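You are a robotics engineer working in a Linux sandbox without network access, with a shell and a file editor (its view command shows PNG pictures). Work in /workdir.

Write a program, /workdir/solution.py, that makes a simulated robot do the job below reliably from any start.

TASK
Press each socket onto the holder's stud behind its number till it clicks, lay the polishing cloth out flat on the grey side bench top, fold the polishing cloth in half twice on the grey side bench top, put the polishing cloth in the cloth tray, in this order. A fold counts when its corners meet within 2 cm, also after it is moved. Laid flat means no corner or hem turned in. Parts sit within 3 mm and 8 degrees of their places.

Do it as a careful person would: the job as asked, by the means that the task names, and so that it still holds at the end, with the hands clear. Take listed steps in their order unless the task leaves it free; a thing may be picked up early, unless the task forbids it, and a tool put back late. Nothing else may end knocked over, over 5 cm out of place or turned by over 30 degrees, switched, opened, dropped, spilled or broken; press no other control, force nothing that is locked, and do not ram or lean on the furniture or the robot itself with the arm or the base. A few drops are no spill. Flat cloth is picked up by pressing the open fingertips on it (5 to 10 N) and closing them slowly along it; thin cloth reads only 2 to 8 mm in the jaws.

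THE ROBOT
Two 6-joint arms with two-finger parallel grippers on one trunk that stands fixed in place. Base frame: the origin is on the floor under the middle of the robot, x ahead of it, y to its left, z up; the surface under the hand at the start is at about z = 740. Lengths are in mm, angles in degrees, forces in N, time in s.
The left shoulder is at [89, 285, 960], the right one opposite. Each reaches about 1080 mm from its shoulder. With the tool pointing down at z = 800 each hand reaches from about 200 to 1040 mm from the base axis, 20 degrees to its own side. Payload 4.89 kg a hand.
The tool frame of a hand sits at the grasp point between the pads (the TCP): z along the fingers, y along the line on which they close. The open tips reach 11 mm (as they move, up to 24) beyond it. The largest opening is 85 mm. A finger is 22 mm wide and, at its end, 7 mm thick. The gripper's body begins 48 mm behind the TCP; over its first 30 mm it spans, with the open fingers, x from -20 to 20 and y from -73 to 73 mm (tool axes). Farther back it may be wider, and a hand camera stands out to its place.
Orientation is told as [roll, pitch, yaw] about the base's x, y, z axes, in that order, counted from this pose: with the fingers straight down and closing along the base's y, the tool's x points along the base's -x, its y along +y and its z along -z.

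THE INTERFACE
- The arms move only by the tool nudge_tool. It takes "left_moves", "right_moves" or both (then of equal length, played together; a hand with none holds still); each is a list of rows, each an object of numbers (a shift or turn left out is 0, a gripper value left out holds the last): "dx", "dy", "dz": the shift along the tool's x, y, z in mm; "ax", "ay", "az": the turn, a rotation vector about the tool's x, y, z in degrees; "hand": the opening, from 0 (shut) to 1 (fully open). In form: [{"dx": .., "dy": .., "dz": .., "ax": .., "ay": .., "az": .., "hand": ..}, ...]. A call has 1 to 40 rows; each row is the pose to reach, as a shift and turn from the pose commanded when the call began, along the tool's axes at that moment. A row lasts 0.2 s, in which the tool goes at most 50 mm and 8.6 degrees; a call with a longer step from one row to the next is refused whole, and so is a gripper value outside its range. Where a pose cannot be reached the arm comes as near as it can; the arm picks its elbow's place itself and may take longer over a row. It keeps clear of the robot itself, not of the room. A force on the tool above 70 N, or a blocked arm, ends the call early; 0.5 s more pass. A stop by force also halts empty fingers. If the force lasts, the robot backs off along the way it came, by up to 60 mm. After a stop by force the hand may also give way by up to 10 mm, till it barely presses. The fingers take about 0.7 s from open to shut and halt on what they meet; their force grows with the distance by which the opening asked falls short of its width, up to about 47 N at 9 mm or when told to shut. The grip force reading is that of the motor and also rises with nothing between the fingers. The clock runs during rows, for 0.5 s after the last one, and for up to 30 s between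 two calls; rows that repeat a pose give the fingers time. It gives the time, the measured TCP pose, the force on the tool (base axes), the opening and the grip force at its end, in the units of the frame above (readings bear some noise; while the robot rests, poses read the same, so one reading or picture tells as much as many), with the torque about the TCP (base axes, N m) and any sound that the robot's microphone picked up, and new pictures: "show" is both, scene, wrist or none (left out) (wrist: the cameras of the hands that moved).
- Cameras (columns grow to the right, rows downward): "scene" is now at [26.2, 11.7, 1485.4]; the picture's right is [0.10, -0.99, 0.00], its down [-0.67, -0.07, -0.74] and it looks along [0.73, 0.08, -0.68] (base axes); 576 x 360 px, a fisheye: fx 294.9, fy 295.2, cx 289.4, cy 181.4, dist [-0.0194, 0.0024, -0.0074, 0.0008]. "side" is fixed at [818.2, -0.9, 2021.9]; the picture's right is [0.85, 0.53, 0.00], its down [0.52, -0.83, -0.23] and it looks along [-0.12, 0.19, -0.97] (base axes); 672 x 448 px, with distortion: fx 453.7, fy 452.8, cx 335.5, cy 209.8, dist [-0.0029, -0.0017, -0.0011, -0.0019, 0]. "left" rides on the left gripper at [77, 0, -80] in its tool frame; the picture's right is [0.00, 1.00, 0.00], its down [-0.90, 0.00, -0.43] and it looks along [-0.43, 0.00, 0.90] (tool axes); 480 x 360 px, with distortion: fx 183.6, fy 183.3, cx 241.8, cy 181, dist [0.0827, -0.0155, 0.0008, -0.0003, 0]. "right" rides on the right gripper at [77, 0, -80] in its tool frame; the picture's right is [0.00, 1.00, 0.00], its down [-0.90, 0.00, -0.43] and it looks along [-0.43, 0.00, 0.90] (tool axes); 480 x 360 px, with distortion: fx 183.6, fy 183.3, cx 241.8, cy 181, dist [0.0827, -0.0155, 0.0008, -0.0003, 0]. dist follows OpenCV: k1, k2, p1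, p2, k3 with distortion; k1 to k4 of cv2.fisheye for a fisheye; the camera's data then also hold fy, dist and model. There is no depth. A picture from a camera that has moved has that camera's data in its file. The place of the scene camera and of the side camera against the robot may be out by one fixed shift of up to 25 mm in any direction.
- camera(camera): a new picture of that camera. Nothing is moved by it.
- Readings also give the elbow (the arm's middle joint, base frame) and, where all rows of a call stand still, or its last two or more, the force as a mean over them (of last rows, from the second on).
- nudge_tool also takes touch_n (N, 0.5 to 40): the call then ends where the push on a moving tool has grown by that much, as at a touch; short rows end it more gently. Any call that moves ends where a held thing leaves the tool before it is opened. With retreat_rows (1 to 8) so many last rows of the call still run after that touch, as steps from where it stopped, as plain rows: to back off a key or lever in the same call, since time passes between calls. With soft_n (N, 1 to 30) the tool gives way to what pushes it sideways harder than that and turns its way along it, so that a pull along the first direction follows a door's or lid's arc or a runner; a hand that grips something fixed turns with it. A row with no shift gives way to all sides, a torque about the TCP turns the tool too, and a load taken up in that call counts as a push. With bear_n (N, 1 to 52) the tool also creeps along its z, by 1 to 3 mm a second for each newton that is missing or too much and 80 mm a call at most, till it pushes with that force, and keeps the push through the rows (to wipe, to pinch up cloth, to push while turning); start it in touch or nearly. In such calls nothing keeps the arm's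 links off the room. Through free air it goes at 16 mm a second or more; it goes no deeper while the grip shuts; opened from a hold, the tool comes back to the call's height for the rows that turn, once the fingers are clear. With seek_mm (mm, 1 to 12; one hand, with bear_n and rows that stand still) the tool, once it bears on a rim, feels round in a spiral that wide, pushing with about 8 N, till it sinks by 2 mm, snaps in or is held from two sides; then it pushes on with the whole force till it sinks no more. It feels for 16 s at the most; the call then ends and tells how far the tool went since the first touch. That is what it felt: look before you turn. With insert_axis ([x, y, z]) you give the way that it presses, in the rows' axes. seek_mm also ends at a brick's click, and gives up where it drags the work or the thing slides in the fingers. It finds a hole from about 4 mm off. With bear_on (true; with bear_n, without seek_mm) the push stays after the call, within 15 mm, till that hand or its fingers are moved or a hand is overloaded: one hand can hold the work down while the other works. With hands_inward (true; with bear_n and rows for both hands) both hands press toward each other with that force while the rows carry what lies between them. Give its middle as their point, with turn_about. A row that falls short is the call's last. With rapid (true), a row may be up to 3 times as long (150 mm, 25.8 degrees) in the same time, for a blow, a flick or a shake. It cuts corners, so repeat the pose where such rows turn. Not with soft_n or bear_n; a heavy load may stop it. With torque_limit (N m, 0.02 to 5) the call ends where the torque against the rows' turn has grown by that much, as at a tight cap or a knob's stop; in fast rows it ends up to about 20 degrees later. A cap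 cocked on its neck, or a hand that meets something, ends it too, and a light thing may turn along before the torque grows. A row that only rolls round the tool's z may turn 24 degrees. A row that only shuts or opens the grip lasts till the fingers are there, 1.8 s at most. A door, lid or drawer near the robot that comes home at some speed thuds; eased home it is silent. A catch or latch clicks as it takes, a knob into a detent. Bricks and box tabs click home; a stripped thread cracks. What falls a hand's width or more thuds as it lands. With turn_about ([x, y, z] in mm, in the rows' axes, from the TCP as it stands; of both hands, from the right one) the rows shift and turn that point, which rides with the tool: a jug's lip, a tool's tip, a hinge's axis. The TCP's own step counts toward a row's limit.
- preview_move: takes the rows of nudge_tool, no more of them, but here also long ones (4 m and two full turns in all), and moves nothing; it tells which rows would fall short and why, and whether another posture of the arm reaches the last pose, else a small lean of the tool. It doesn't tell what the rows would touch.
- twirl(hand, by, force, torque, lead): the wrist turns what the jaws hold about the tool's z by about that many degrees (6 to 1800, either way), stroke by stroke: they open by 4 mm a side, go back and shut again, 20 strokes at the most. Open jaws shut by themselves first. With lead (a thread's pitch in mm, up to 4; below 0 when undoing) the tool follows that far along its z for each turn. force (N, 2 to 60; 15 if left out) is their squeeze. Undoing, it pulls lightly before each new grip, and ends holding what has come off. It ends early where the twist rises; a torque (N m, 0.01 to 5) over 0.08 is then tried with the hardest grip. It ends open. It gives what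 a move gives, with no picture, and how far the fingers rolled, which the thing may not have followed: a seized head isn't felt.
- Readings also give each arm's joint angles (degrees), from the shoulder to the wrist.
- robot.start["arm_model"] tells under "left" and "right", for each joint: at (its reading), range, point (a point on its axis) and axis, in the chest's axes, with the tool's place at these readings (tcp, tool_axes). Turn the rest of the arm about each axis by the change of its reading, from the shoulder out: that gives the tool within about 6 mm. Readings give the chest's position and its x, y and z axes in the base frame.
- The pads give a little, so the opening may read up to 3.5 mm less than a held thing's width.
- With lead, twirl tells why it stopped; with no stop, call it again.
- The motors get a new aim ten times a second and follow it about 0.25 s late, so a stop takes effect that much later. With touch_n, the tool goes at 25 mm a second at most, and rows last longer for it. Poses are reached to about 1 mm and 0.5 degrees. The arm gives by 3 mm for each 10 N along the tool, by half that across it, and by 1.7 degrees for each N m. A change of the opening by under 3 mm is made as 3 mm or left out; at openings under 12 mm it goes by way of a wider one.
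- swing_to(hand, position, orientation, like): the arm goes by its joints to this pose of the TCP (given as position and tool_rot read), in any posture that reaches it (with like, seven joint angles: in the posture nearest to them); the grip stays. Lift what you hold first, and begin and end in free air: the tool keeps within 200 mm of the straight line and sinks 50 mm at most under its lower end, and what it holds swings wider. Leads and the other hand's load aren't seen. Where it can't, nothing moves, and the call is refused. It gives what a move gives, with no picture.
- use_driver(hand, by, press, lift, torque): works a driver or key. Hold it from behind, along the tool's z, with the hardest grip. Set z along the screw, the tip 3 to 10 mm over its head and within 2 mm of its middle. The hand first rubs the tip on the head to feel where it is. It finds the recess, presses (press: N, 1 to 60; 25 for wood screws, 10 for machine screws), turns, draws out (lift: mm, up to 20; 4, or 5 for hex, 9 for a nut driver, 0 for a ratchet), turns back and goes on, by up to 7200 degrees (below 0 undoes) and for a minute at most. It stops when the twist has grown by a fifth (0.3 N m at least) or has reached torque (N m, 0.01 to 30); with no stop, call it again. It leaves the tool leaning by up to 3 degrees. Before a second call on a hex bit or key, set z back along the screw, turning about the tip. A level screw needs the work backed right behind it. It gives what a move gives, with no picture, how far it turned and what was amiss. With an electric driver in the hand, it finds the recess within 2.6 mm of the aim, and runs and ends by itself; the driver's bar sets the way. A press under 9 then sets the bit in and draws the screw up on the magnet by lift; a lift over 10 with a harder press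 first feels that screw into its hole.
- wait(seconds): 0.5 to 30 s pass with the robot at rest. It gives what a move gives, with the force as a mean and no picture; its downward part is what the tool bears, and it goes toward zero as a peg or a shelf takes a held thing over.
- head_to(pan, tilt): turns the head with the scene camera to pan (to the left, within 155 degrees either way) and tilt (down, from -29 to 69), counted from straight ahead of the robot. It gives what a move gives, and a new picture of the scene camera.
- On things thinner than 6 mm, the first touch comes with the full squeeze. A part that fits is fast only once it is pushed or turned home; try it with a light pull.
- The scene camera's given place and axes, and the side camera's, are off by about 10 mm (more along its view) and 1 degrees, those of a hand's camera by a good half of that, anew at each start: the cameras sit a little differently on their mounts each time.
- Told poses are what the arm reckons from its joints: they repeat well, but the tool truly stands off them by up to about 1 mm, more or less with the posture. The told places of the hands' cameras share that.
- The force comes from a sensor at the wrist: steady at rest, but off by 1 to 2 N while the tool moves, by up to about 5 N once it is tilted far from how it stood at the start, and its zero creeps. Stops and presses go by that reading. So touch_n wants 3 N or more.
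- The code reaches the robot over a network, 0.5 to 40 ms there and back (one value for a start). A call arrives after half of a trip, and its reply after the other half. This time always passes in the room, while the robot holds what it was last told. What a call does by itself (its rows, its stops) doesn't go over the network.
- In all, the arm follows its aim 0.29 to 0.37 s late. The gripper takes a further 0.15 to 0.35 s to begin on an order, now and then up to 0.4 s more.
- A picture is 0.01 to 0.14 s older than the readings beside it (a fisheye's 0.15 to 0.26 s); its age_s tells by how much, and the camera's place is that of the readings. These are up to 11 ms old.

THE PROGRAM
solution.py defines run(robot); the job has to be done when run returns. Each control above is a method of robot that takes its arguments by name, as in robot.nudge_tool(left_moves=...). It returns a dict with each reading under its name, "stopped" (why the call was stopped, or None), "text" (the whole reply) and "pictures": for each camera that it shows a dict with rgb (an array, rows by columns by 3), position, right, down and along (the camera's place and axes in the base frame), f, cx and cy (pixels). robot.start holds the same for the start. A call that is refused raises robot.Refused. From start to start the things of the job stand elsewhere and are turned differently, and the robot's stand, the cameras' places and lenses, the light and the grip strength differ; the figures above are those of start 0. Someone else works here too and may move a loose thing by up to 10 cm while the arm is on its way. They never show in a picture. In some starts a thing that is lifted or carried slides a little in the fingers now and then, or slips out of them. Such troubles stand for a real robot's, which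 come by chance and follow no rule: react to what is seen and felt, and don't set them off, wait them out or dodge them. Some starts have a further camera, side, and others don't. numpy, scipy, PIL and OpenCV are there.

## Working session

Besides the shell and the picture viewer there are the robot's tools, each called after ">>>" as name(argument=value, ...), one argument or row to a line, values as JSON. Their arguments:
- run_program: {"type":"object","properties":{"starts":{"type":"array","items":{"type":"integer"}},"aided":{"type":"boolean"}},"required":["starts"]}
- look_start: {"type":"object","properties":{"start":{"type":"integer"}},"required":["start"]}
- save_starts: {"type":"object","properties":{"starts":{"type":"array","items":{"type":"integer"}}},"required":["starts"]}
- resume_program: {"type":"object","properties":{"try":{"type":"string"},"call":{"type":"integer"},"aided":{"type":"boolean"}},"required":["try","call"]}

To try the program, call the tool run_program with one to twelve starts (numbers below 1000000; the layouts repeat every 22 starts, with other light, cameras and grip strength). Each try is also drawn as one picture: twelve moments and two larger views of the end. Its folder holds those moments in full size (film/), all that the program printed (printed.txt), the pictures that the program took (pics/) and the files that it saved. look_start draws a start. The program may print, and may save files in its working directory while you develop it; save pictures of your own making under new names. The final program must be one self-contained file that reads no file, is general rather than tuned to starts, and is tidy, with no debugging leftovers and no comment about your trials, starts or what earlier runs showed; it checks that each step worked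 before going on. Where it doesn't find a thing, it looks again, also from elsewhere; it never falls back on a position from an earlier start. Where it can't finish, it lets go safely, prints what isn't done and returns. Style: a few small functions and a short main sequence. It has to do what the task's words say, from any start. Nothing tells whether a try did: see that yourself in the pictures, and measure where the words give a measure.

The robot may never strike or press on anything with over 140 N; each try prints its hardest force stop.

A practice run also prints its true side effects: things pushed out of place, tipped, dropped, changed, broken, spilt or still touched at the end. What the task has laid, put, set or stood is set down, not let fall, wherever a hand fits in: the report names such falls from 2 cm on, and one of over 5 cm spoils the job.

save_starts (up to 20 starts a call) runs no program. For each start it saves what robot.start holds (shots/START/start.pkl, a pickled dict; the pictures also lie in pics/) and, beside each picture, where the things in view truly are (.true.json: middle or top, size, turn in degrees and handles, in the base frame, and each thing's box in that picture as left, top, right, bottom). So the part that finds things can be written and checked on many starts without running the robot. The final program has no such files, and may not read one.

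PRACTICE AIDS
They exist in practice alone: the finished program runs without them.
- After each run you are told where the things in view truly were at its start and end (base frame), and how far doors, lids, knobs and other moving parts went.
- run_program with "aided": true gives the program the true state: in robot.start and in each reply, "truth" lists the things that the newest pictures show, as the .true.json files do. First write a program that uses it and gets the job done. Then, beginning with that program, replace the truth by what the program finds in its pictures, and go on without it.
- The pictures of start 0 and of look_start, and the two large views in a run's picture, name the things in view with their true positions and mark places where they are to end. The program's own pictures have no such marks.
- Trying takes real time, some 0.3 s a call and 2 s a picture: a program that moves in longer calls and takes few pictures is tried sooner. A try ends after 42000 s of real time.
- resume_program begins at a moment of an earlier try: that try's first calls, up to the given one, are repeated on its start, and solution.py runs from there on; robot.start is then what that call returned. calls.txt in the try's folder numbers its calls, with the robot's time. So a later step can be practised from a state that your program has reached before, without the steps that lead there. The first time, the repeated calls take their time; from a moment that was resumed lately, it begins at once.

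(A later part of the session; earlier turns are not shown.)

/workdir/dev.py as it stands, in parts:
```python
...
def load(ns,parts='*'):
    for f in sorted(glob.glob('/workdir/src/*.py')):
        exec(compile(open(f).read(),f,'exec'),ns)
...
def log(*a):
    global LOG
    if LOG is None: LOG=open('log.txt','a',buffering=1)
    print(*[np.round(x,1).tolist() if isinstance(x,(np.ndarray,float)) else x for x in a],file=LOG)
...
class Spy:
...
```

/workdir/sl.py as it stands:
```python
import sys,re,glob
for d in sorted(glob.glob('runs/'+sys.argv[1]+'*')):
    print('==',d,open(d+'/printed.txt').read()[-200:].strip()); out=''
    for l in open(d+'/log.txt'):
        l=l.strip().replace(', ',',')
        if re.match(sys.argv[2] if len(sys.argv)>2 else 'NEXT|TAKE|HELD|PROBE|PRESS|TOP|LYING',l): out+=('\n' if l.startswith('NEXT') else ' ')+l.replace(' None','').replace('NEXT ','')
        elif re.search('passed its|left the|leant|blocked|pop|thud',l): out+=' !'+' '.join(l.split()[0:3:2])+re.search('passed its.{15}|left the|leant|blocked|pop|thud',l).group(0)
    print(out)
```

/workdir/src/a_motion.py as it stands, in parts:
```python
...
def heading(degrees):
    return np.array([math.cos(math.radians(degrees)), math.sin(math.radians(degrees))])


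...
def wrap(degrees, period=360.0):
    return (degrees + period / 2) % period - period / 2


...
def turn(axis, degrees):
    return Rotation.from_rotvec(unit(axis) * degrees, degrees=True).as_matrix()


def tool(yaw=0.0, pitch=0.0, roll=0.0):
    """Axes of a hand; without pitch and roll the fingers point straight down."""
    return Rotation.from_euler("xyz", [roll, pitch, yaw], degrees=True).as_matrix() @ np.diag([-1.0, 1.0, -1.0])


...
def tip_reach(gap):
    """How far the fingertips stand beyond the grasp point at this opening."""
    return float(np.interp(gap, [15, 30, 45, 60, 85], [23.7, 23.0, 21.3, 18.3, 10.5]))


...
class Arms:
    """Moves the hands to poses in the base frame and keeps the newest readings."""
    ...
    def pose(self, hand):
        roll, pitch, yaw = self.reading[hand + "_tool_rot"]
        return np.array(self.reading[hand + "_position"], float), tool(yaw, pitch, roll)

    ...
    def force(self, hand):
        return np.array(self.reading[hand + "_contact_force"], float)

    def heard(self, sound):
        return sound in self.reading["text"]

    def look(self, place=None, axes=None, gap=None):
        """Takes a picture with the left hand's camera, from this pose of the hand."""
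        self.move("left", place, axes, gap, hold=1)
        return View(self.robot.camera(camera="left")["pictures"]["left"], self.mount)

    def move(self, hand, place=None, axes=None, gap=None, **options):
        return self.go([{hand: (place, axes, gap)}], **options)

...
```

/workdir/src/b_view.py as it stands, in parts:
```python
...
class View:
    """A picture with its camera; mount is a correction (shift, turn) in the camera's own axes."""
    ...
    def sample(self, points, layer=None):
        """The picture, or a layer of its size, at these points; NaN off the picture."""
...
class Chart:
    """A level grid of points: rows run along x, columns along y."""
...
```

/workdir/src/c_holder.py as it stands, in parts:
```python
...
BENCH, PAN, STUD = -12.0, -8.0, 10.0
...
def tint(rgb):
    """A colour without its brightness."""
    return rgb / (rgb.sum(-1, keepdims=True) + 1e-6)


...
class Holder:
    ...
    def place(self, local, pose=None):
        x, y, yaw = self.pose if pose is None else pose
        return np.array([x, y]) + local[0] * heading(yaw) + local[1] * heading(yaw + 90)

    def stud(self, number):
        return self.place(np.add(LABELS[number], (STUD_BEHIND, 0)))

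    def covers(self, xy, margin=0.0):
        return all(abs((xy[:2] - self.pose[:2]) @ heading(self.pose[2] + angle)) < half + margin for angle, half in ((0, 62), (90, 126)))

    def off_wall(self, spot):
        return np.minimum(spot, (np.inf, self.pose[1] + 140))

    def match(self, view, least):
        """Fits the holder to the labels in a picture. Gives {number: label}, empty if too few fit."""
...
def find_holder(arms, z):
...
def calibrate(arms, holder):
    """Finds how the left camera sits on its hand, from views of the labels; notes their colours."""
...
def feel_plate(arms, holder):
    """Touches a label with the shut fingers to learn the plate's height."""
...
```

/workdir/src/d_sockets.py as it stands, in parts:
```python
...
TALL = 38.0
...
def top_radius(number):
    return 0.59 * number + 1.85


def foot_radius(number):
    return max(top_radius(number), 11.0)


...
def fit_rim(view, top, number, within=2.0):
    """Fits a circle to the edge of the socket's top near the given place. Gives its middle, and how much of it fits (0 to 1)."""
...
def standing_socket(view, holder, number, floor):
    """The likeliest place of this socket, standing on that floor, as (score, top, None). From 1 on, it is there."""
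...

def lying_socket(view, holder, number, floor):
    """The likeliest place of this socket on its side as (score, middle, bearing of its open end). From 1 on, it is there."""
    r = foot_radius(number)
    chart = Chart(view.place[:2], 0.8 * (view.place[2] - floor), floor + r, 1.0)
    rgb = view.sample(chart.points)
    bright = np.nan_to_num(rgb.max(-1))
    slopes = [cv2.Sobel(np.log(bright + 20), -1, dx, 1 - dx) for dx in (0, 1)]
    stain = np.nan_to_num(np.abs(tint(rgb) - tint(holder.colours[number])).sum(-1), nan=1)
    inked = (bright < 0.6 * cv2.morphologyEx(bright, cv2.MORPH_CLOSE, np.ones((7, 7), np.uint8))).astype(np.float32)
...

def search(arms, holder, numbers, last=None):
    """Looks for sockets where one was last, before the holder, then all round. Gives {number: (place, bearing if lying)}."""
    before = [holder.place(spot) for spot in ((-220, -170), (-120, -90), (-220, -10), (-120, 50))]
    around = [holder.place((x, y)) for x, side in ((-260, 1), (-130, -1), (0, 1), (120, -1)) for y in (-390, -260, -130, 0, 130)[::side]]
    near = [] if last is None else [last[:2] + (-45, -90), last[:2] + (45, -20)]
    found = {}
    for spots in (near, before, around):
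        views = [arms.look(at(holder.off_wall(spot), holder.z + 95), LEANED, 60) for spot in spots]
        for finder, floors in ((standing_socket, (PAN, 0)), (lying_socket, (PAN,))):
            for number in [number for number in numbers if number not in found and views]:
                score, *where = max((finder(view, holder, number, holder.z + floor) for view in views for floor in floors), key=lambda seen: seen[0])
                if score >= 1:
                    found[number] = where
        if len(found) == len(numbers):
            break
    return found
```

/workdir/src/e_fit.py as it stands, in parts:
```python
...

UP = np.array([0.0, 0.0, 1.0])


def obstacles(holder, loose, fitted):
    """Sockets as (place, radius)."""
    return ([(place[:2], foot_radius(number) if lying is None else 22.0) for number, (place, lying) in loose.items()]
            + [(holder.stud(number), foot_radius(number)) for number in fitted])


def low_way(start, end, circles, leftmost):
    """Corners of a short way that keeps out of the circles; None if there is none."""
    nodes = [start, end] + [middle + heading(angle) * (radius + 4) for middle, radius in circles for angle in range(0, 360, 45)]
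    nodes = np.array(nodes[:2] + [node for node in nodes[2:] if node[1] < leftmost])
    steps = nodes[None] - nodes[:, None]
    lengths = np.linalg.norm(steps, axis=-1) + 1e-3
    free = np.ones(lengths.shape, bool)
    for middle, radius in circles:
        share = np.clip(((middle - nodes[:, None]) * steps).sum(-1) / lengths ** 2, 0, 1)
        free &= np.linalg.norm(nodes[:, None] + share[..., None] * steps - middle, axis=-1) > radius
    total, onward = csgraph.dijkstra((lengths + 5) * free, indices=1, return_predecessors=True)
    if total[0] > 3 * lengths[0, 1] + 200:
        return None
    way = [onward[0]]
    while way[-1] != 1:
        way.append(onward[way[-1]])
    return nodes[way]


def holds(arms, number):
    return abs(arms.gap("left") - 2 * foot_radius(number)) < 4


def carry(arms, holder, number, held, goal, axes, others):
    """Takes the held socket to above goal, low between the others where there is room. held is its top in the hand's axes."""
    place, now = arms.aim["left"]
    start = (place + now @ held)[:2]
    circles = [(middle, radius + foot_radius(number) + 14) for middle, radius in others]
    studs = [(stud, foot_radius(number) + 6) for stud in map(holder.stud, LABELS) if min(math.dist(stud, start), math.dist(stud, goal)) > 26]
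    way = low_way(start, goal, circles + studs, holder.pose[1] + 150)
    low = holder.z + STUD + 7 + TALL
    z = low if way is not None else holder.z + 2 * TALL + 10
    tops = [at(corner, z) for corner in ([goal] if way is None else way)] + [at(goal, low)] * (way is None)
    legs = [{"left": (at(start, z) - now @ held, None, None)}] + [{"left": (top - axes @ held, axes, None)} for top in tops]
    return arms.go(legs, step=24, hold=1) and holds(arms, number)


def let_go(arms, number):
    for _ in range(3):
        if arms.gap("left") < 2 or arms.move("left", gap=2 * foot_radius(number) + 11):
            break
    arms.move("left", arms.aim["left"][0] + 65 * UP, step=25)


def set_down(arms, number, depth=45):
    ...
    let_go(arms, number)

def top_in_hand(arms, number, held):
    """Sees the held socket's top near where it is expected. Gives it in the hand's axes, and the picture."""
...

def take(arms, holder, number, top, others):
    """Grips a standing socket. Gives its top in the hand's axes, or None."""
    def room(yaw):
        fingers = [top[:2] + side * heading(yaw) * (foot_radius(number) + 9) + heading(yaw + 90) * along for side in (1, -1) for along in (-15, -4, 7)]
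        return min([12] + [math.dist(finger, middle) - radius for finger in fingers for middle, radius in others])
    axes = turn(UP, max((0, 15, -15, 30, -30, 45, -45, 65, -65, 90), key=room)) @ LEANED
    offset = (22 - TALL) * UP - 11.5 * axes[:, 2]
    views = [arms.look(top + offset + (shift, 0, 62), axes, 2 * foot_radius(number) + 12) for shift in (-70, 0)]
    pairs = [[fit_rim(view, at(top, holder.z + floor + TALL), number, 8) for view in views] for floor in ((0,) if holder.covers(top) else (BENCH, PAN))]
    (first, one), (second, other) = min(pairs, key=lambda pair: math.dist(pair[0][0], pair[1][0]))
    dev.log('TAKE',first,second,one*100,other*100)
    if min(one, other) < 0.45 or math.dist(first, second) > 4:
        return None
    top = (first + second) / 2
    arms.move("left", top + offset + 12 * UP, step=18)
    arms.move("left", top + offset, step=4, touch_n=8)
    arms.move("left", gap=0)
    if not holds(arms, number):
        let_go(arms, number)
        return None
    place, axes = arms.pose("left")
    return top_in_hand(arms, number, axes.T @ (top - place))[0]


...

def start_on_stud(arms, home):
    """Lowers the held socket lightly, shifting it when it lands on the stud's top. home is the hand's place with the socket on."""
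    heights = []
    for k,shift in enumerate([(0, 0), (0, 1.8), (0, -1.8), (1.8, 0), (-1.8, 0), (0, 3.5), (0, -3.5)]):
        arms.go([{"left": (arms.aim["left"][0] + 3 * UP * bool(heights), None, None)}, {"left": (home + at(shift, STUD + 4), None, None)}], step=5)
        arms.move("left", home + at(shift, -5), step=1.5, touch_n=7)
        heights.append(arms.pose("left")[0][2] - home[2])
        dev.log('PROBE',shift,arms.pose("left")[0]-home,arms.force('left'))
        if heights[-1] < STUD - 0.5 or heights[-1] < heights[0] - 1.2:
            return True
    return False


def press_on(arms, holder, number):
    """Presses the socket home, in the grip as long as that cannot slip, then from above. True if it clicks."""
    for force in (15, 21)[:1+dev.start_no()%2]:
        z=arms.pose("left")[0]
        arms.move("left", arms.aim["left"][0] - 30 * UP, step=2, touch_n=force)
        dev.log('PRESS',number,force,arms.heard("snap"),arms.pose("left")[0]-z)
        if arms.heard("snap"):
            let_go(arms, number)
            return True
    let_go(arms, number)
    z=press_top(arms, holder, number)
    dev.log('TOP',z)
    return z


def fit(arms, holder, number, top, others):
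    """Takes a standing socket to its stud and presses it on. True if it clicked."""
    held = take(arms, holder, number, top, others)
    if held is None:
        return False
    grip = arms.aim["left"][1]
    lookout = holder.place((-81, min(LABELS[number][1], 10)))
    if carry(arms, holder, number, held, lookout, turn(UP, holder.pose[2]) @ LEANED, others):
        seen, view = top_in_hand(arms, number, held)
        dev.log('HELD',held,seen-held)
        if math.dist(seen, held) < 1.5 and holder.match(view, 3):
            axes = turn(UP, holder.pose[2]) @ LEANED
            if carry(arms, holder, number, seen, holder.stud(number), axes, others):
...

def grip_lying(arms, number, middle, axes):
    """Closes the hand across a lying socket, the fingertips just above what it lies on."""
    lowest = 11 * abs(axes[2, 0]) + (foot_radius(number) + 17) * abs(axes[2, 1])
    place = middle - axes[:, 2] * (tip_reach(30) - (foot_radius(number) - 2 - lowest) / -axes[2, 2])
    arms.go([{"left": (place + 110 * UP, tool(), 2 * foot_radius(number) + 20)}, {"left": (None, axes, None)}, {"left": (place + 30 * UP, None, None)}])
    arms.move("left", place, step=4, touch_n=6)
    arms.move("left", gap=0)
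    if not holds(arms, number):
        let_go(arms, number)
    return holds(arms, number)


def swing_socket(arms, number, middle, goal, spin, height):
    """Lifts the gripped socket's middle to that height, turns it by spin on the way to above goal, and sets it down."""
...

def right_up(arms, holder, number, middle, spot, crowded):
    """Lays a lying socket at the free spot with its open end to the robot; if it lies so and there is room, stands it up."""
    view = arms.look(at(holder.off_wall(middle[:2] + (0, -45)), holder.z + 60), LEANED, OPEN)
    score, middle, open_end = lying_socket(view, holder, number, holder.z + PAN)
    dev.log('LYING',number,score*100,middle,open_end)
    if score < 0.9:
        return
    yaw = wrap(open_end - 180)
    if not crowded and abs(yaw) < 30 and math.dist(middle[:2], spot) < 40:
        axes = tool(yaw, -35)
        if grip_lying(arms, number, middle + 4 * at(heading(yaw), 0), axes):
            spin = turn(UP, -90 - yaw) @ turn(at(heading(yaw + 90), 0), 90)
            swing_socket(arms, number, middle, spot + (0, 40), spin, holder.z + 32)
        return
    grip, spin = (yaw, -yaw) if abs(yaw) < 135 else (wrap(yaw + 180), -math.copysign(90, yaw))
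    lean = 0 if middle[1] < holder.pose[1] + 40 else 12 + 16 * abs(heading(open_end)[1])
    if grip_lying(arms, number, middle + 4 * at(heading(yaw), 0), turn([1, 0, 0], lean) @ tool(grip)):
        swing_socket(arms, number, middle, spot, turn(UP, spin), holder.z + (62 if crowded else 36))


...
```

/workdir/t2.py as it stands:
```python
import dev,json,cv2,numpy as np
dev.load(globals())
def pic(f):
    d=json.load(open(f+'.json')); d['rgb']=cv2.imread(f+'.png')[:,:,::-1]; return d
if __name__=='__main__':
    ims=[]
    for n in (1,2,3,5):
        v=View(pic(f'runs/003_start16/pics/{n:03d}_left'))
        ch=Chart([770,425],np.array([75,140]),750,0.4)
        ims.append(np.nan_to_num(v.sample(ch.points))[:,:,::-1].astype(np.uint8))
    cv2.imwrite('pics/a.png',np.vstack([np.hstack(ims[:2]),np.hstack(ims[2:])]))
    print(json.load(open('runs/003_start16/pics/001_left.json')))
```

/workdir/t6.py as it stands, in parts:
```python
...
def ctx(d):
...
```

```bash
cd /workdir; awk '/NEXT 15/{c++} c==1' runs/013_start1/log.txt | grep -v -E '^#[0-9]+ camera| look ' | cut -c1-200 | head -8; grep -B3 HELD runs/013_start3/log.txt | grep camera | tail -1 | cut -c1-60; tail -22 runs/013_start3/log.txt | grep -v -E ' look ' | cut -c1-150 | head -12;  tail -60 runs/013_start1/log.txt | grep camera | head -2 | cut -c1-50; cat pk.py; cat t6.py | head -30
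```

```text
NEXT 15 [669.9, 403.0, 782.1] None
TAKE [669.5, 403.1, 782.1] [669.4, 402.9, 782.1] 97.9 98.5
#109 nudge_ take t=164.4 (1s) L[671.6,396.6,796.4] r[1,28,-89] F[3.5,-0.2,20.0] g35.1/4 
#110 nudge_ take t=165.6 (3s) L[674.4,396.3,794.0] r[2,28,-89] F[-0.8,1.1,0.3] g33.9/0 touch_n=8 stopped in row 3 (left hand): the force on the tool changed by as much as was asked; the commanded pose
#111 nudge_ take t=167.0 (3s) L[673.2,396.3,795.1] r[2,28,-89] F[0.5,0.5,-0.7] g21.3/48 
#113 nudge_ carry t=170.7 (4s) L[790.6,307.4,821.0] r[0,28,-90] F[0.3,0.4,-0.4] g21.3/48 
HELD [0.6, -0.2, 15.1] [0.0, -0.1, 0.0]
#115 nudge_ carry t=173.1 (3s) L[912.4,306.9,819.8] r[0,28,-90] F[-0.3,0.7,-0.6] g21.3/48 
#419 camera top_in_hand t=None (0s) camera=left 
TAKE [651.7, 350.4, 782.2] [651.7, 350.4, 782.2] 99.1 97.6
#414 nudge_ take t=565.9 (1s) L[651.1,344.7,787.9] r[0,28,-90] F[0.0,-0.2,1.0] g34.0/0 
#415 nudge_ take t=567.2 (1s) L[651.6,344.7,776.6] r[0,28,-90] F[-0.4,-0.7,1.4] g34.0/0 touch_n=8 
#416 nudge_ take t=568.7 (1s) L[651.5,344.7,776.6] r[0,28,-90] F[-0.8,-0.4,1.4] g22.0/43 
#417 camera top_in_hand t=None (1s) camera=left 
#418 nudge_ carry t=570.9 (2s) L[739.0,329.0,801.2] r[0,28,-90] F[-0.7,-0.8,0.7] g22.0/43 
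#419 camera top_in_hand t=None (0s) camera=left 
HELD [7.4, -0.0, -2.4] [-0.1, 0.1, -0.1]
#420 nudge_ carry t=572.9 (2s) L[652.0,345.2,801.1] r[0,28,-90] F[0.2,-0.7,0.4] g22.0/42 
#421 nudge_ set_down t=576.0 (3s) L[651.6,345.0,776.5] r[0,28,-90] F[-0.1,-0.9,2.2] g22.0/43 touch_n=4 stopped in row 13 (left hand): the force on the
#422 nudge_ let_go t=577.3 (1s) L[651.6,345.1,776.5] r[0,28,-90] F[0.0,-0.8,1.9] g32.8/0 
#423 nudge_ let_go t=578.6 (1s) L[651.2,345.2,841.3] r[0,28,-90] F[0.0,-0.4,0.9] g32.8/0 
#269 camera look t=None (1s) camera=left 
#271 camera look t=None (0s) camera=left 
import sys,pickle,cv2,numpy as np,subprocess,os
fs=[]
os.makedirs('/tmp/pk',exist_ok=True)
for k,f in enumerate(sys.argv[3:]):
    p=pickle.load(open(f,'rb')); n=f'/tmp/pk/{f.split("/")[-2][9:]}_{os.path.basename(f)[1:-4]}.png'; cv2.imwrite(n,p['rgb'][:,:,::-1]); fs.append(n)
subprocess.run(['python3','/workdir/tile.py','/workdir/pics/a.png',sys.argv[1],sys.argv[2]]+fs)
from t2 import *
import pickle,re,time,glob
from numpy import array,float32
def ctx(d):
    L=open(d+'/log.txt').read(); h=Holder(752.2)
    m=re.search(r'cal True (\[.*?\]) (\[.*?\])',L); h.pose=np.array(eval(m.group(2))); h.colours=eval(re.search(r'\n(\{10: .*)',L).group(1))
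    return np.array(eval(m.group(1))),h
if __name__=='__main__':
    cases=[]
    m,h=ctx('runs/010_start1'); fs=sorted(glob.glob('runs/010_start1/p*left.pkl'))
    for f in (fs[7],fs[9],fs[-1]): cases.append((View(pickle.load(open(f,'rb')),m),h,(13,11,15,19)))
    m,h=ctx('runs/011_start3'); cases.append((View(pickle.load(open('runs/011_start3/p366_left.pkl','rb')),m),h,(17,21,22,11,15)))
    h=Holder(752.2); h.colours=cases[0][1].colours; h.pose=np.array([770,425,0.])
    for n in (6,8): cases.append((View(pic(f'runs/003_start16/pics/{n:03d}_left'),np.array([-1.54,-4.34,3.17,.1,.66,.07])),h,(19,21,11,15)))
    ims=[]
    for v,h,ns in cases:
        im=cv2.resize(v.rgb[:,:,::-1].astype(np.uint8),None,fx=1,fy=1)
        for n in ns:
            t=time.time(); s,c,a=lying_socket(v,h,n); print(n,round(s,2),c.round(),a,round(time.time()-t,1),end=' | ')
            p=v.project(np.array([c-at(heading(a),0)*19,c+at(heading(a),0)*19])).astype(int)
            cv2.arrowedLine(im,tuple(p[0]),tuple(p[1]),(0,255,0) if s>1 else (0,0,255),1); cv2.putText(im,f'{n}:{s:.2f}',tuple(p[1]),0,0.4,(0,255,255))
        print(); ims.append(im)
    cv2.imwrite('pics/a.png',np.vstack([np.hstack(ims[:3]),np.hstack(ims[3:])]))
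```

```bash
cd /workdir; python pk.py 3 1.0 runs/013_start3/p419_left.pkl runs/013_start1/p108_left.pkl runs/013_start1/p269_left.pkl; python - <<'E'
import pickle
for f in ['p108','p269']:
    p=pickle.load(open(f'runs/013_start1/{f}_left.pkl','rb'))
    print([(t['name'][-12:],[round(x) for x in t.get('middle',t.get('top'))]) for t in p['truth'] if 'socket' in t['name']])
E
```

```text
Traceback (most recent call last):
  File "<stdin>", line 4, in <module>
TypeError: 'NoneType' object is not iterable
```

View /workdir/pics/a.png

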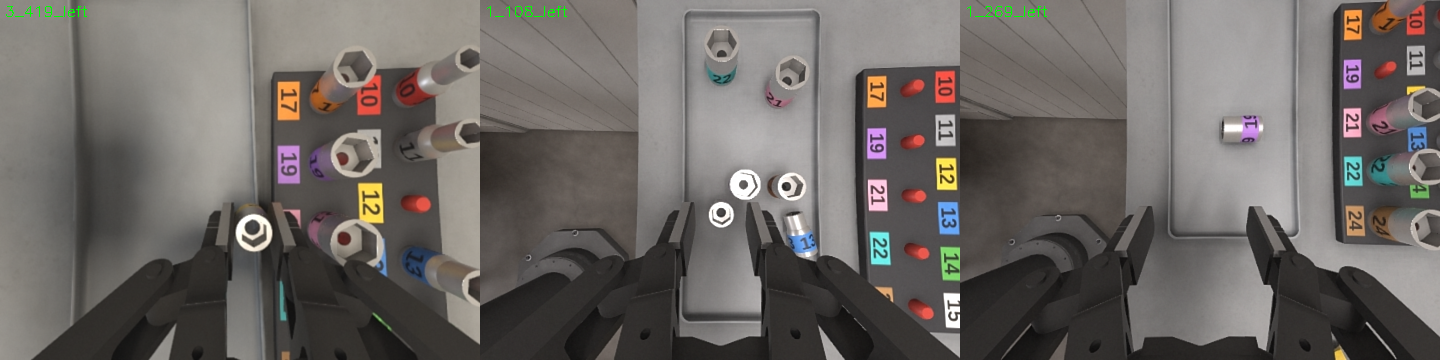

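```bash
cd /workdir; cat t2.py | head -20; cat > t10.py <<'E'
from t6 import *
import sys
def views(d,who='look',gap=None):
    out=[]
    for f in sorted(glob.glob(d+'/p*left.pkl')):
        n=int(f.split('/p')[-1][:3]); out.append((n,f))
    return out
m,h=ctx('runs/013_start1')
for n in (269,271):
    v=View(pickle.load(open(f'runs/013_start1/p{n}_left.pkl','rb')),m)
    t=time.time(); print(n,[(k,round(float(s),2),c[:2].round().tolist()) for k in (19,) for s,c,a in [lying_socket(v,h,k,h.z+PAN)]],time.time()-t)
    t=time.time(); standing_socket(v,h,19,h.z+PAN); print(time.time()-t)
for d in ('runs/013_start2','runs/013_start3'):
  m,h=ctx(d)
  fs=views(d)
  for n,f in fs[9:12]+fs[30:32]+fs[-1:]:
    v=View(pickle.load(open(f,'rb')),m)
    print(d[-6:],n,round(v.place[2]),' '.join(f'{k}:{s:.2f}' for k in LABELS for s,c,a in [lying_socket(v,h,k,h.z+PAN)]))
E
python t10.py
```

```text
import dev,json,cv2,numpy as np
dev.load(globals())
def pic(f):
    d=json.load(open(f+'.json')); d['rgb']=cv2.imread(f+'.png')[:,:,::-1]; return d
if __name__=='__main__':
    ims=[]
    for n in (1,2,3,5):
        v=View(pic(f'runs/003_start16/pics/{n:03d}_left'))
        ch=Chart([770,425],np.array([75,140]),750,0.4)
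        ims.append(np.nan_to_num(v.sample(ch.points))[:,:,::-1].astype(np.uint8))
    cv2.imwrite('pics/a.png',np.vstack([np.hstack(ims[:2]),np.hstack(ims[2:])]))
    print(json.load(open('runs/003_start16/pics/001_left.json')))
269 [(19, 0.99, [706.0, 410.0])] 3.1814959049224854
0.07045364379882812
271 [(19, 0.93, [702.0, 414.0])] 3.1819722652435303
0.05568051338195801
start2 24 954 10:0.72 11:0.80 12:0.86 13:0.77 14:0.72 15:0.81 17:1.01 19:0.98 21:0.73 22:0.69 24:0.60
start2 26 955 10:0.78 11:0.96 12:0.87 13:0.79 14:0.65 15:0.98 17:1.02 19:0.88 21:0.84 22:1.12 24:0.89
start2 28 955 10:0.79 11:0.79 12:0.87 13:0.68 14:0.69 15:0.81 17:0.79 19:0.83 21:0.64 22:0.56 24:0.57
start2 109 884 10:0.49 11:0.81 12:0.48 13:0.48 14:0.49 15:0.80 17:0.49 19:0.61 21:0.65 22:0.60 24:0.62
start2 111 908 10:0.92 11:0.76 12:0.91 13:0.76 14:0.69 15:0.74 17:0.97 19:0.69 21:0.57 22:0.72 24:0.58
start2 236 988 10:0.90 11:0.86 12:0.99 13:0.79 14:0.82 15:0.75 17:1.21 19:0.75 21:0.68 22:0.64 24:0.66
start3 24 945 10:0.76 11:0.95 12:0.79 13:0.81 14:0.75 15:0.94 17:0.80 19:0.94 21:0.63 22:0.64 24:0.62
start3 26 945 10:0.67 11:1.04 12:0.61 13:0.63 14:0.68 15:0.99 17:0.68 19:0.62 21:0.57 22:0.52 24:0.62
start3 28 945 10:0.70 11:0.84 12:0.86 13:0.83 14:0.68 15:0.87 17:0.88 19:0.71 21:0.65 22:0.86 24:0.60
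start3 113 873 10:0.63 11:1.15 12:0.67 13:0.71 14:0.74 15:1.29 17:0.66 19:0.75 21:0.79 22:0.66 24:0.67
start3 118 944 10:0.76 11:0.97 12:0.84 13:0.85 14:0.74 15:1.06 17:1.04 19:0.89 21:0.73 22:0.78 24:0.84
start3 429 980 10:0.71 11:0.92 12:0.68 13:0.72 14:0.69 15:0.89 17:0.73 19:0.75 21:0.72 22:0.63 24:0.74
```

```bash
cd /workdir; python - <<'E'
import re
s=open('src/d_sockets.py').read()
i=s.index('def lying_socket')
s=s[:i]+'''def hidden_by(view, points, tops):
    """Which of these level points the standing sockets {number: top} hide."""
    hidden = np.zeros(points.shape[:2], bool)
    for (number, top), depth in itertools.product(tops.items(), range(0, 39, 4)):
        scale = (view.place[2] - points[0, 0, 2]) / (view.place[2] - top[2] + depth)
        middle = view.place[:2] + (top - view.place)[:2] * scale
        hidden |= np.linalg.norm(points[..., :2] - middle, axis=-1) < foot_radius(number) * scale + 5
    return hidden


def lying_socket(view, holder, number, tops, spread=0.8):
    """The likeliest place of this socket on its side as (score, middle, bearing of its open end). From 1 on, it is there."""
    r = foot_radius(number)
    chart = Chart(view.place[:2], spread * (view.place[2] - holder.z), holder.z + PAN + r, 1.0)
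    rgb = view.sample(chart.points)
    bright = np.nan_to_num(rgb.max(-1))
    slopes = [cv2.Sobel(np.log(bright + 20), -1, dx, 1 - dx) for dx in (0, 1)]
    stain = np.nan_to_num(np.abs(tint(rgb) - tint(holder.colours[number])).sum(-1), nan=1)
    inked = (bright < 0.6 * cv2.morphologyEx(bright, cv2.MORPH_CLOSE, np.ones((7, 7), np.uint8))).astype(np.float32)
    alike = cv2.morphologyEx(np.exp(-(stain / 0.15) ** 2).astype(np.float32), cv2.MORPH_CLOSE, np.ones((5, 5), np.uint8))
    free = ~hidden_by(view, chart.points, tops) & (cv2.blur(bright, (25, 25)) > 0.6 * np.median(bright[bright > 0]))
    on_holder = holder.covers(chart.points, 12)
    scale = (0.75 if np.ptp(tint(holder.colours[number])) > 0.06 else 0.85) / np.where(on_holder, 1.6, 1.0) * free
    grid = np.moveaxis(np.mgrid[-28:29, -28:29], 0, -1)
    best = (0.0, None, None)
    for angle in range(0, 360, 6):
        u, v = grid @ heading(angle), grid @ heading(angle + 90)
        def mean(layer, zone):
            return cv2.filter2D(layer, -1, (zone / zone.sum()).astype(np.float32))
        lengthwise, crosswise = (np.minimum(np.abs(slopes[0] * c + slopes[1] * s), 1.0).astype(np.float32)
                                 for c, s in (heading(angle), heading(angle + 90)))
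        width = np.where(u > 2, top_radius(number), r)
        band, body = (u > -15) & (u < -2) & (abs(v) < r - 1), (u > 3) & (u < 17) & (abs(v) < width - 1)
        around = (u > -22) & (u < 8) & (abs(v) < r + 6) & ((u < -17) | (u > 1) | (abs(v) > r + 1))
        flanks = np.minimum(*(mean(crosswise - lengthwise, (abs(u) < 17) & (abs(side * v - width) < 1.2)) for side in (1, -1)))
        ends = np.minimum(*(mean(lengthwise, (abs(u - end) < 2.2) & (abs(v) < width - 3)) for end in (-19, 19)))
        score = (mean(alike, band) - 0.7 * mean(alike, around) + flanks + ends + mean(crosswise - 2 * lengthwise, body)
                 + 3 * np.minimum(mean(inked, band), 0.1) - 3 * mean(inked, body)) * scale
        if score.max() > best[0]:
            best = (score.max(), chart.points[np.unravel_index(score.argmax(), score.shape)], angle)
    return best


'''+s[s.index('def search'):]
open('src/d_sockets.py','w').write(s)
s=open('src/c_holder.py').read()
s=s.replace('''        return all(abs((xy[:2] - self.pose[:2]) @ heading(self.pose[2] + angle)) < half + margin for angle, half in ((0, 62), (90, 126)))''',
'''        return np.all([abs((xy[..., :2] - self.pose[:2]) @ heading(self.pose[2] + angle)) < half + margin for angle, half in ((0, 62), (90, 126))], 0)''')
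open('src/c_holder.py','w').write(s)
E
cat > t10.py <<'E'
from t6 import *
import sys
def tops_at(d,n,h):
    # standing sockets known at call n, from the log
    L=open(d+'/log.txt').read().split('\n'); tops={}; fitted=set(); cur=None; now=0
    for l in L:
        if l.startswith('#'): now=int(l.split()[0][1:])
        m=re.match(r'NEXT (\d+) (\[.*\]) (\S+)',l)
        if m:
            cur=int(m.group(1))
            if m.group(3)=='None' and (cur not in tops or now<n): tops[cur]=np.array(eval(m.group(2)))
        if now<n and re.match('PRESS.*True|TOP True',l): tops[cur]=at(h.stud(cur),h.z+38)
    return tops
if __name__=='__main__':
  ims=[]
  for d,ns in (('runs/013_start1',(24,26,269,271)),('runs/013_start2',(24,26,236)),('runs/013_start3',(26,118,429))):
    m,h=ctx(d)
    for n in ns:
      v=View(pickle.load(open(f'{d}/p{n:03d}_left.pkl','rb')),m); tops=tops_at(d,n,h)
      if n in(269,271): tops.pop(19)
      if n<30 and d[-1]=='1': tops.pop(13)
      print(d[-6:],n,' '.join(f'{k}:{s:.2f}'+(str(c[:2].astype(int).tolist()) if s>0.85 else '') for k in (10,11,13,15,17,19,21,24) for s,c,a in [lying_socket(v,h,k,tops)]),flush=True)
E
python t10.py
```

```text
start1 24 10:0.91[747, 384] 11:1.00[749, 309] 13:1.52[747, 384] 15:1.01[749, 310] 17:0.81 19:0.83 21:0.76 24:0.66
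start1 26 10:1.10[748, 397] 11:1.49[748, 397] 13:1.03[748, 397] 15:1.28[748, 397] 17:0.90[748, 398] 19:0.87[748, 399] 21:0.77 24:0.78
start1 269 10:0.96[706, 416] 11:1.14[545, 308] 13:1.00[706, 417] 15:1.16[546, 309] 17:0.93[706, 408] 19:1.41[706, 410] 21:0.96[821, 432] 24:1.01[821, 333]
start1 271 10:0.96[701, 413] 11:1.04[817, 285] 13:0.97[699, 413] 15:0.95[682, 365] 17:0.95[818, 504] 19:1.34[701, 413] 21:0.85[709, 293] 24:0.87[716, 295]
start2 24 10:0.90[822, 522] 11:0.99[604, 320] 13:0.70 15:1.00[605, 321] 17:0.94[767, 507] 19:0.87[766, 457] 21:0.83 24:0.76
start2 26 10:0.84 11:1.07[599, 299] 13:0.82 15:0.99[759, 509] 17:0.84 19:0.73 21:0.75 24:0.73
start2 236 10:0.78 11:1.09[928, 245] 13:0.67 15:0.94[927, 246] 17:0.65 19:0.81 21:0.71 24:0.53
start3 26 10:0.81 11:1.17[528, 293] 13:0.83 15:1.20[527, 293] 17:0.74 19:0.80 21:0.78 24:0.87[493, 297]
start3 118 10:0.92[821, 424] 11:1.16[745, 348] 13:0.86[620, 225] 15:1.29[620, 226] 17:0.86[766, 409] 19:0.75 21:0.75 24:0.73
start3 429 10:0.84 11:1.15[951, 142] 13:0.76 15:1.05[612, 235] 17:0.68 19:0.80 21:0.72 24:0.67
```

```bash
cd /workdir; for s in 16 2; do grep -E 'press_top.*touch_n=40' runs/013_start$s/log.txt | cut -c1-135; done; grep -c heard runs/013_start16/log.txt; grep -n 'def ' src/d_sockets.py
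```

```text
#46 nudge_ press_top t=78.3 (3s) L[811.1,486.6,816.3] r[0,28,-90] F[-0.5,-0.8,4.3] g5.3/1 touch_n=40 heard: snap | stopped in row 11 (l
#65 nudge_ press_top t=102.7 (3s) L[810.2,401.5,816.3] r[0,28,-90] F[1.1,-0.2,4.3] g7.8/0 touch_n=40 heard: snap | stopped in row 11 (l
#84 nudge_ press_top t=128.3 (3s) L[810.6,360.4,816.3] r[0,28,-90] F[-1.1,-0.7,5.1] g6.8/0 touch_n=40 heard: snap | stopped in row 11 (
#103 nudge_ press_top t=153.9 (3s) L[810.3,528.0,816.2] r[0,28,-90] F[-0.6,-1.3,6.1] g1.9/1 touch_n=40 heard: snap | stopped in row 12 
#122 nudge_ press_top t=179.7 (3s) L[811.6,443.0,819.6] r[0,28,-90] F[-0.4,0.7,3.1] g7.8/0 touch_n=40 stopped in row 11 (left hand): th
#145 nudge_ press_top t=206.6 (3s) L[690.4,436.8,819.5] r[0,28,-87] F[-0.2,-0.2,5.6] g7.1/1 touch_n=40 stopped in row 10 (left hand): t
#46 nudge_ press_top t=65.8 (3s) L[862.0,485.8,817.2] r[0,28,-90] F[-3.1,-0.1,7.6] g5.6/1 touch_n=40 heard: snap | stopped in row 12 (l
#65 nudge_ press_top t=90.8 (3s) L[861.7,400.2,817.0] r[0,28,-90] F[-1.7,-0.1,5.0] g7.7/0 touch_n=40 heard: snap | stopped in row 11 (l
#100 nudge_ press_top t=140.4 (3s) L[861.5,527.9,816.8] r[0,28,-90] F[-1.9,-0.8,3.9] g0.0/4 touch_n=40 heard: snap | stopped in row 12 
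#119 nudge_ press_top t=168.0 (3s) L[861.6,442.5,817.0] r[0,28,-90] F[-2.5,-2.3,7.4] g0.0/1 touch_n=40 heard: snap | stopped in row 12 
#138 nudge_ press_top t=194.6 (4s) L[862.4,316.3,817.2] r[0,28,-90] F[-0.2,-2.8,5.4] g7.7/0 touch_n=40 heard: snap | stopped in row 12 
#157 nudge_ press_top t=220.2 (4s) L[799.9,525.5,816.9] r[0,28,-90] F[0.8,-0.4,5.0] g0.0/21 touch_n=40 heard: snap | stopped in row 12 
#176 nudge_ press_top t=245.4 (4s) L[799.3,422.9,817.1] r[0,28,-90] F[-2.4,0.0,5.8] g16.8/0 touch_n=40 heard: snap | stopped in row 12 
#195 nudge_ press_top t=270.4 (5s) L[799.9,320.1,817.4] r[0,28,-90] F[-1.4,-0.4,5.1] g17.5/0 touch_n=40 heard: snap | stopped in row 12
#214 nudge_ press_top t=296.6 (6s) L[800.9,473.9,817.1] r[0,28,-90] F[0.2,-2.0,6.1] g11.9/0 touch_n=40 heard: snap | stopped in row 12 
#233 nudge_ press_top t=324.4 (6s) L[799.5,371.5,817.1] r[0,28,-90] F[-2.4,-1.9,4.5] g17.8/0 touch_n=40 heard: snap | stopped in row 12
5
9:def top_radius(number):
13:def foot_radius(number):
17:def rim_contrast(view, tops, number):
24:def fit_rim(view, top, number, within=2.0):
41:def band_colour(view, top, number):
47:def standing_socket(view, holder, number, floor):
66:def hidden_by(view, points, tops):
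76:def lying_socket(view, holder, number, tops, spread=0.8):
93:        def mean(layer, zone):
109:def search(arms, holder, numbers, last=None):
```

```bash
cd /workdir; python - <<'E'
s=open('src/d_sockets.py').read()
s=s.replace('''    """Which of these level points the standing sockets {number: top} hide."""''','''    """Which of these level points the standing sockets, given as (number, top), hide."""''')
s=s.replace("itertools.product(tops.items(), range(0, 39, 4))","itertools.product(tops, range(0, 39, 4))")
s=s.replace("(0.75 if np.ptp(tint(holder.colours[number])) > 0.06 else 0.85) / np.where(on_holder, 1.6, 1.0) * free","np.where(on_holder, 0.5, 0.72) * free")
s=s[:s.index('def search')]+'''def search(arms, holder, numbers, known, last=None):
    """Looks for sockets where one was last and before the holder, then all round. Gives {number: (place, bearing if lying)}."""
    before = [holder.place(spot) for spot in ((-220, -170), (-120, -90), (-220, -10), (-120, 50))]
    around = [holder.place((x, y)) for x, side in ((-260, 1), (-130, -1), (0, 1), (120, -1)) for y in (-390, -260, -130, 0, 130)[::side]]
    near = [] if last is None else [last[:2] + (-45, -90), last[:2] + (45, -20)]
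    found = {}
    def note(number, sightings):
        score, *where = max(sightings, key=lambda seen: seen[0])
        dev.log('SEEN',number,score*100,*where) if where[1] is not None or score<1 else 0
        if score >= 1:
            found[number] = where
    for spots in (near + before, around):
        if len(found) < len(numbers):
            views = [arms.look(at(holder.off_wall(spot), holder.z + 95), LEANED, 60) for spot in spots]
            for number in set(numbers) - set(found):
                note(number, (standing_socket(view, holder, number, holder.z + floor) for view in views for floor in (PAN, 0)))
            for number in set(numbers) - set(found):
                note(number, (lying_socket(view, holder, number, known + standing(found)) for view in views))
    return found


def standing(loose):
    return [(number, place) for number, (place, lying) in loose.items() if lying is None]
'''
open('src/d_sockets.py','w').write(s)

s=open('src/e_fit.py').read()
a=s.index('def obstacles'); b=s.index('def low_way')
s=s[:a]+'''def obstacles(holder, loose, fitted):
    """Sockets as (place, radius)."""
    return ([(place[:2], foot_radius(number) if lying is None else 22.0) for number, (place, lying) in loose.items()]
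            + [(holder.stud(number), foot_radius(number)) for number in fitted])


'''+s[b:]
a=s.index('def take('); b=s.index('def start_on_stud')
s=s[:a]+'''def take(arms, holder, number, top, loose, fitted):
    """Grips a standing socket, and notes where its neighbours are by now. Gives its top in the hand's axes, or None."""
    def room(yaw):
        fingers = [top[:2] + side * heading(yaw) * (foot_radius(number) + 9) + heading(yaw + 90) * along for side in (1, -1) for along in (-15, -4, 7)]
        return min([12] + [math.dist(finger, middle) - radius for finger in fingers for middle, radius in obstacles(holder, loose, fitted)])
    yaw = max(GRIP_YAWS, key=room)
    axes = turn(UP, yaw) @ LEANED
    offset = -13 * UP - 11.5 * axes[:, 2]
    views = [arms.look(top + offset + (shift, 0, 59), axes, 2 * foot_radius(number) + 12) for shift in (-70, 0)]
    for other, _ in standing(loose):
        score, *where = max((standing_socket(view, holder, other, holder.z + PAN) for view in views), key=lambda seen: seen[0])
        if score >= 1.2 and math.dist(where[0][:2], loose[other][0][:2]) > 5:
            loose[other] = where
    pairs = [[fit_rim(view, at(top, holder.z + floor + TALL), number, 8) for view in views] for floor in ((0,) if holder.covers(top) else (BENCH, PAN))]
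    (first, one), (second, other) = min(pairs, key=lambda pair: math.dist(pair[0][0], pair[1][0]))
    dev.log('TAKE',first,second,one*100,other*100,yaw)
    if min(one, other) < 0.45 or math.dist(first, second) > 4 or room(yaw) < min(4, max(map(room, GRIP_YAWS))):
        return None
    top = (first + second) / 2
    grip = at(top, max(top[2] - 3, holder.z + PAN + TALL)) + offset
    arms.move("left", grip + 36 * UP, step=18)
    if arms.move("left", grip, step=5, touch_n=6) or arms.pose("left")[0][2] < grip[2] + 5:
        arms.move("left", gap=0)
    if not holds(arms, number):
        let_go(arms, number)
        return None
    place, axes = arms.pose("left")
    return top_in_hand(arms, number, axes.T @ (top - place))[0]


def press_top(arms, holder, number):
    """Presses a socket that has started on its stud with the fingertips' lower edge. True if it clicks, or sits home already."""
    axes = turn(UP, holder.pose[2]) @ LEANED
    gap = max(1.1 * number - 6, 4)
    home = at(holder.stud(number), holder.z + TALL) - tip_reach(gap) * axes[:, 2] + 11 * axes[:, 0]
    arms.move("left", home + 55 * UP, axes, gap, hold=2)
    arms.move("left", home + 22 * UP)
    felt = not arms.move("left", home - 12 * UP, step=4.5, touch_n=5)
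    clicked = arms.heard("snap")
    height = arms.pose("left")[0][2] - home[2]
    dev.log('TOP',felt,clicked,height)
    if felt and not clicked:
        arms.move("left", home - 35 * UP, step=4.5, touch_n=40)
        clicked = arms.heard("snap")
        height = arms.pose("left")[0][2] - home[2]
        dev.log('TOP40',clicked,height)
    if felt and not clicked and 0 < height < 6:
        arms.move("left", home + (height - 30) * UP, step=3, hold=2)
        clicked = arms.heard("snap")
        dev.log('TOP60',clicked,height,arms.force('left'))
    arms.move("left", home + 55 * UP)
    return clicked or (felt and abs(height) < 1.6)


'''+s[b:]
a=s.index('def start_on_stud'); b=s.index('def grip_lying')
s=s[:a]+'''def start_on_stud(arms, home):
    """Lowers the held socket lightly, shifting it when it lands on the stud's top. home is the hand's place with the socket on."""
    heights = []
    for shift in ((0, 0), (0, 1.8), (0, -1.8), (1.8, 0), (-1.8, 0), (0, 3.5), (0, -3.5)):
        arms.go([{"left": (arms.aim["left"][0] + 3 * UP * bool(heights), None, None)}, {"left": (home + at(shift, STUD + 4), None, None)}], step=5)
        arms.move("left", home + at(shift, -5), step=1.5, touch_n=7)
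        heights.append(arms.pose("left")[0][2] - home[2])
        dev.log('PROBE',shift,arms.pose("left")[0]-home)
        if heights[-1] < STUD - 0.5 or heights[-1] < heights[0] - 1.2:
            return True
    return False


def press_on(arms, holder, number):
    """Presses the socket on in the grip, no harder than that can bear, then from above. True if it clicks."""
    clicked = arms.heard("snap")
    if not clicked:
        arms.move("left", arms.aim["left"][0] - 30 * UP, step=2, touch_n=15)
        clicked = arms.heard("snap")
    let_go(arms, number)
    return clicked or press_top(arms, holder, number)


def fit(arms, holder, number, top, loose, fitted):
    """Takes a standing socket to its stud and presses it on. True if it clicked."""
    if math.dist(top[:2], holder.stud(number)) < 6:
        holder.match(arms.look(at(holder.place((-90, -40)), holder.z + 90), LEANED, 60), 3)
        return press_top(arms, holder, number)
    held = take(arms, holder, number, top, loose, fitted)
    if held is None:
        return False
    others = obstacles(holder, loose, fitted)
    grip = arms.aim["left"][1]
    lookout = holder.place((-81, min(LABELS[number][1], 10)))
    if carry(arms, holder, number, held, lookout, turn(UP, holder.pose[2]) @ LEANED, others):
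        seen, view = top_in_hand(arms, number, held)
        ok=holder.match(view, 3)
        dev.log('HELD',seen-held,len(ok))
        axes = turn(UP, holder.pose[2]) @ LEANED
        if (math.dist(seen, held) < 1.5 and carry(arms, holder, number, seen, holder.stud(number), axes, others)
                and start_on_stud(arms, at(holder.stud(number), holder.z + TALL) - axes @ seen)):
            return press_on(arms, holder, number)
    dev.log('BACK',arms.gap('left'))
    if arms.gap("left") > 8:
        arms.move("left", arms.aim["left"][0] + 18 * UP * (not holds(arms, number)))
        carry(arms, holder, number, held, top[:2], grip, others, 18 * (not holds(arms, number)))
        set_down(arms, number, 65)
    else:
        let_go(arms, number)
    return False


'''+s[b:]
s=s.replace('''def carry(arms, holder, number, held, goal, axes, others):''','''def carry(arms, holder, number, held, goal, axes, others, slid=0):''')
s=s.replace("low = holder.z + STUD + 7 + TALL\n    z = low if way is not None else holder.z + 2 * TALL + 10","low = holder.z + STUD + 7 + TALL + slid\n    z = low if way is not None else low + 31")
s=s.replace("        arms.move(\"left\", arms.aim[\"left\"][0] + 18 * UP * (not holds(arms, number)))\n","")
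s=s.replace("UP = np.array([0.0, 0.0, 1.0])\n","UP = np.array([0.0, 0.0, 1.0])\nGRIP_YAWS = (0, 15, -15, 30, -30, 45, -45, 65, -65, 90)\n")
a=s.index('def right_up')
s=s[:a]+'''def right_up(arms, holder, number, middle, spot, known):
    """Lays a lying socket at the free spot with its open end to the robot; if it lies so and there is room, stands it up.

    False if no socket lies there."""
    view = arms.look(at(holder.off_wall(middle[:2] + (0, -45)), holder.z + 60), LEANED, OPEN)
    score, seen, open_end = lying_socket(view, holder, number, known, 0.5)
    dev.log('LYING',number,score*100,seen,open_end)
    if score < 0.9 or math.dist(seen, middle) > 25:
        return False
    middle = seen + UP * -PAN * holder.covers(seen)
    crowded = any(not holder.covers(top) and math.dist(top[:2], spot) < 130 for _, top in known)
    yaw = wrap(open_end - 180)
    if not crowded and abs(yaw) < 30 and math.dist(middle[:2], spot) < 40:
        if grip_lying(arms, number, middle + 4 * at(heading(yaw), 0), tool(yaw, -35)):
            spin = turn(UP, -90 - yaw) @ turn(at(heading(yaw + 90), 0), 90)
            swing_socket(arms, number, middle, spot + (0, 40), spin, holder.z + 32)
        return True
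    grip, spin = (yaw, -yaw) if abs(yaw) < 135 else (wrap(yaw + 180), -math.copysign(90, yaw))
    lean = 0 if middle[1] < holder.pose[1] + 40 else 12 + 16 * abs(heading(open_end)[1])
    if grip_lying(arms, number, middle + 4 * at(heading(yaw), 0), turn([1, 0, 0], lean) @ tool(grip)):
        swing_socket(arms, number, middle, spot, turn(UP, spin), holder.z + (62 if crowded or holder.covers(middle) else 36))
    return True


def fit_sockets(arms, holder):
    """Gives the numbers of the sockets that could not be fitted."""
    fitted, tries, blanks = [], dict.fromkeys(LABELS, 0), []
    def known():
        return [(number, at(holder.stud(number), holder.z + TALL)) for number in fitted] + blanks
    def wanted():
        return [number for number in LABELS if number not in fitted and tries[number] < 9]
    def urgency(number):
        place, lying = loose[number]
        return lying is None or holder.covers(place, 35), holder.covers(place, 35), -tries[number] // 3, LABELS[number][0], round(place[0] / 50)
    loose = search(arms, holder, wanted(), known())
    if not loose:
        return list(LABELS)
    homes = {number: place[:2] for number, (place, _) in loose.items()}
    clearing = np.mean(list(homes.values()), 0) - (0, 40)
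    while loose:
        number = max(loose, key=urgency)
        tries[number] += 1
        place, lying = loose.pop(number)
        dev.log('NEXT',number,place,lying)
        if lying is None and fit(arms, holder, number, place, loose, fitted):
            fitted.append(number)
            if loose:
                continue
        elif lying is not None:
            spot = homes.get(number, clearing) if standing(loose) else clearing
            if not right_up(arms, holder, number, place, spot, known() + standing(loose)):
                blanks.append((number, place + 15 * UP))
        loose = search(arms, holder, wanted(), known(), arms.pose("left")[0])
    return [number for number in LABELS if number not in fitted]
'''
open('src/e_fit.py','w').write(s)
s=open('sl.py').read().replace("'NEXT|TAKE|HELD|PROBE|PRESS|TOP|LYING'","'NEXT|TAKE|HELD|PROBE|PRESS|TOP|LYING|SEEN|BACK'")
open('sl.py','w').write(s)
E
cat > sl2.py <<'E'
# only the unusual cycles
import sys,re,glob
for d in sorted(glob.glob('runs/'+sys.argv[1])):
    print('==',d,open(d+'/printed.txt').read()[-200:].strip()); out=''; t=''
    for l in open(d+'/log.txt'):
        l=l.strip().replace(', ',',')
        m=re.search(r' t=([\d.]+)',l); t=m.group(1) if m else t
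        if l.startswith('#'): n=l.split()[0]
        if re.match('NEXT|TAKE|HELD|PROBE|PRESS|TOP|LYING|SEEN|BACK',l): out+=('\n'+n+' ' if l.startswith('NEXT') else ' ')+re.sub(r'(\d{3})\.\d+',r'\1',l.replace(' None','').replace('NEXT ',''))
        elif re.search('passed its|left the|leant|blocked|pop|thud',l): out+=' !'+' '.join(l.split()[0:3:2])+re.search('passed its.{15}|left the|leant|blocked|pop|thud',l).group(0)
    for l in out.split('\n'):
        if l.count('PROBE')!=1 or re.search('!|BACK|SEEN|TOP60|LYING|TOP40 False|TOP False',l): print(l[:330]) if l else 0
    print('t',t)
E
cat > solution.py <<'E'
import sys; sys.path.insert(0,'/workdir')
import dev; dev.load(globals())
from dev import log
def run(robot):
    robot=dev.Spy(robot); arms=Arms(robot)
    arms.move('right',[520,-420,1030])
    holder=find_holder(arms,740)
    feel_plate(arms,holder); log('z',holder.z)
    log('cal',calibrate(arms,holder),str(arms.mount.round(2).tolist()),holder.pose,str(holder.fit.fun.std()))
    log(holder.colours)
    print(fit_sockets(arms,holder))
    arms.look(at(holder.place((-20,-130)),holder.z+130),LEANED,85)
E
python -c "
import dev; dev.load(globals())"
```

```text
(no output)
```

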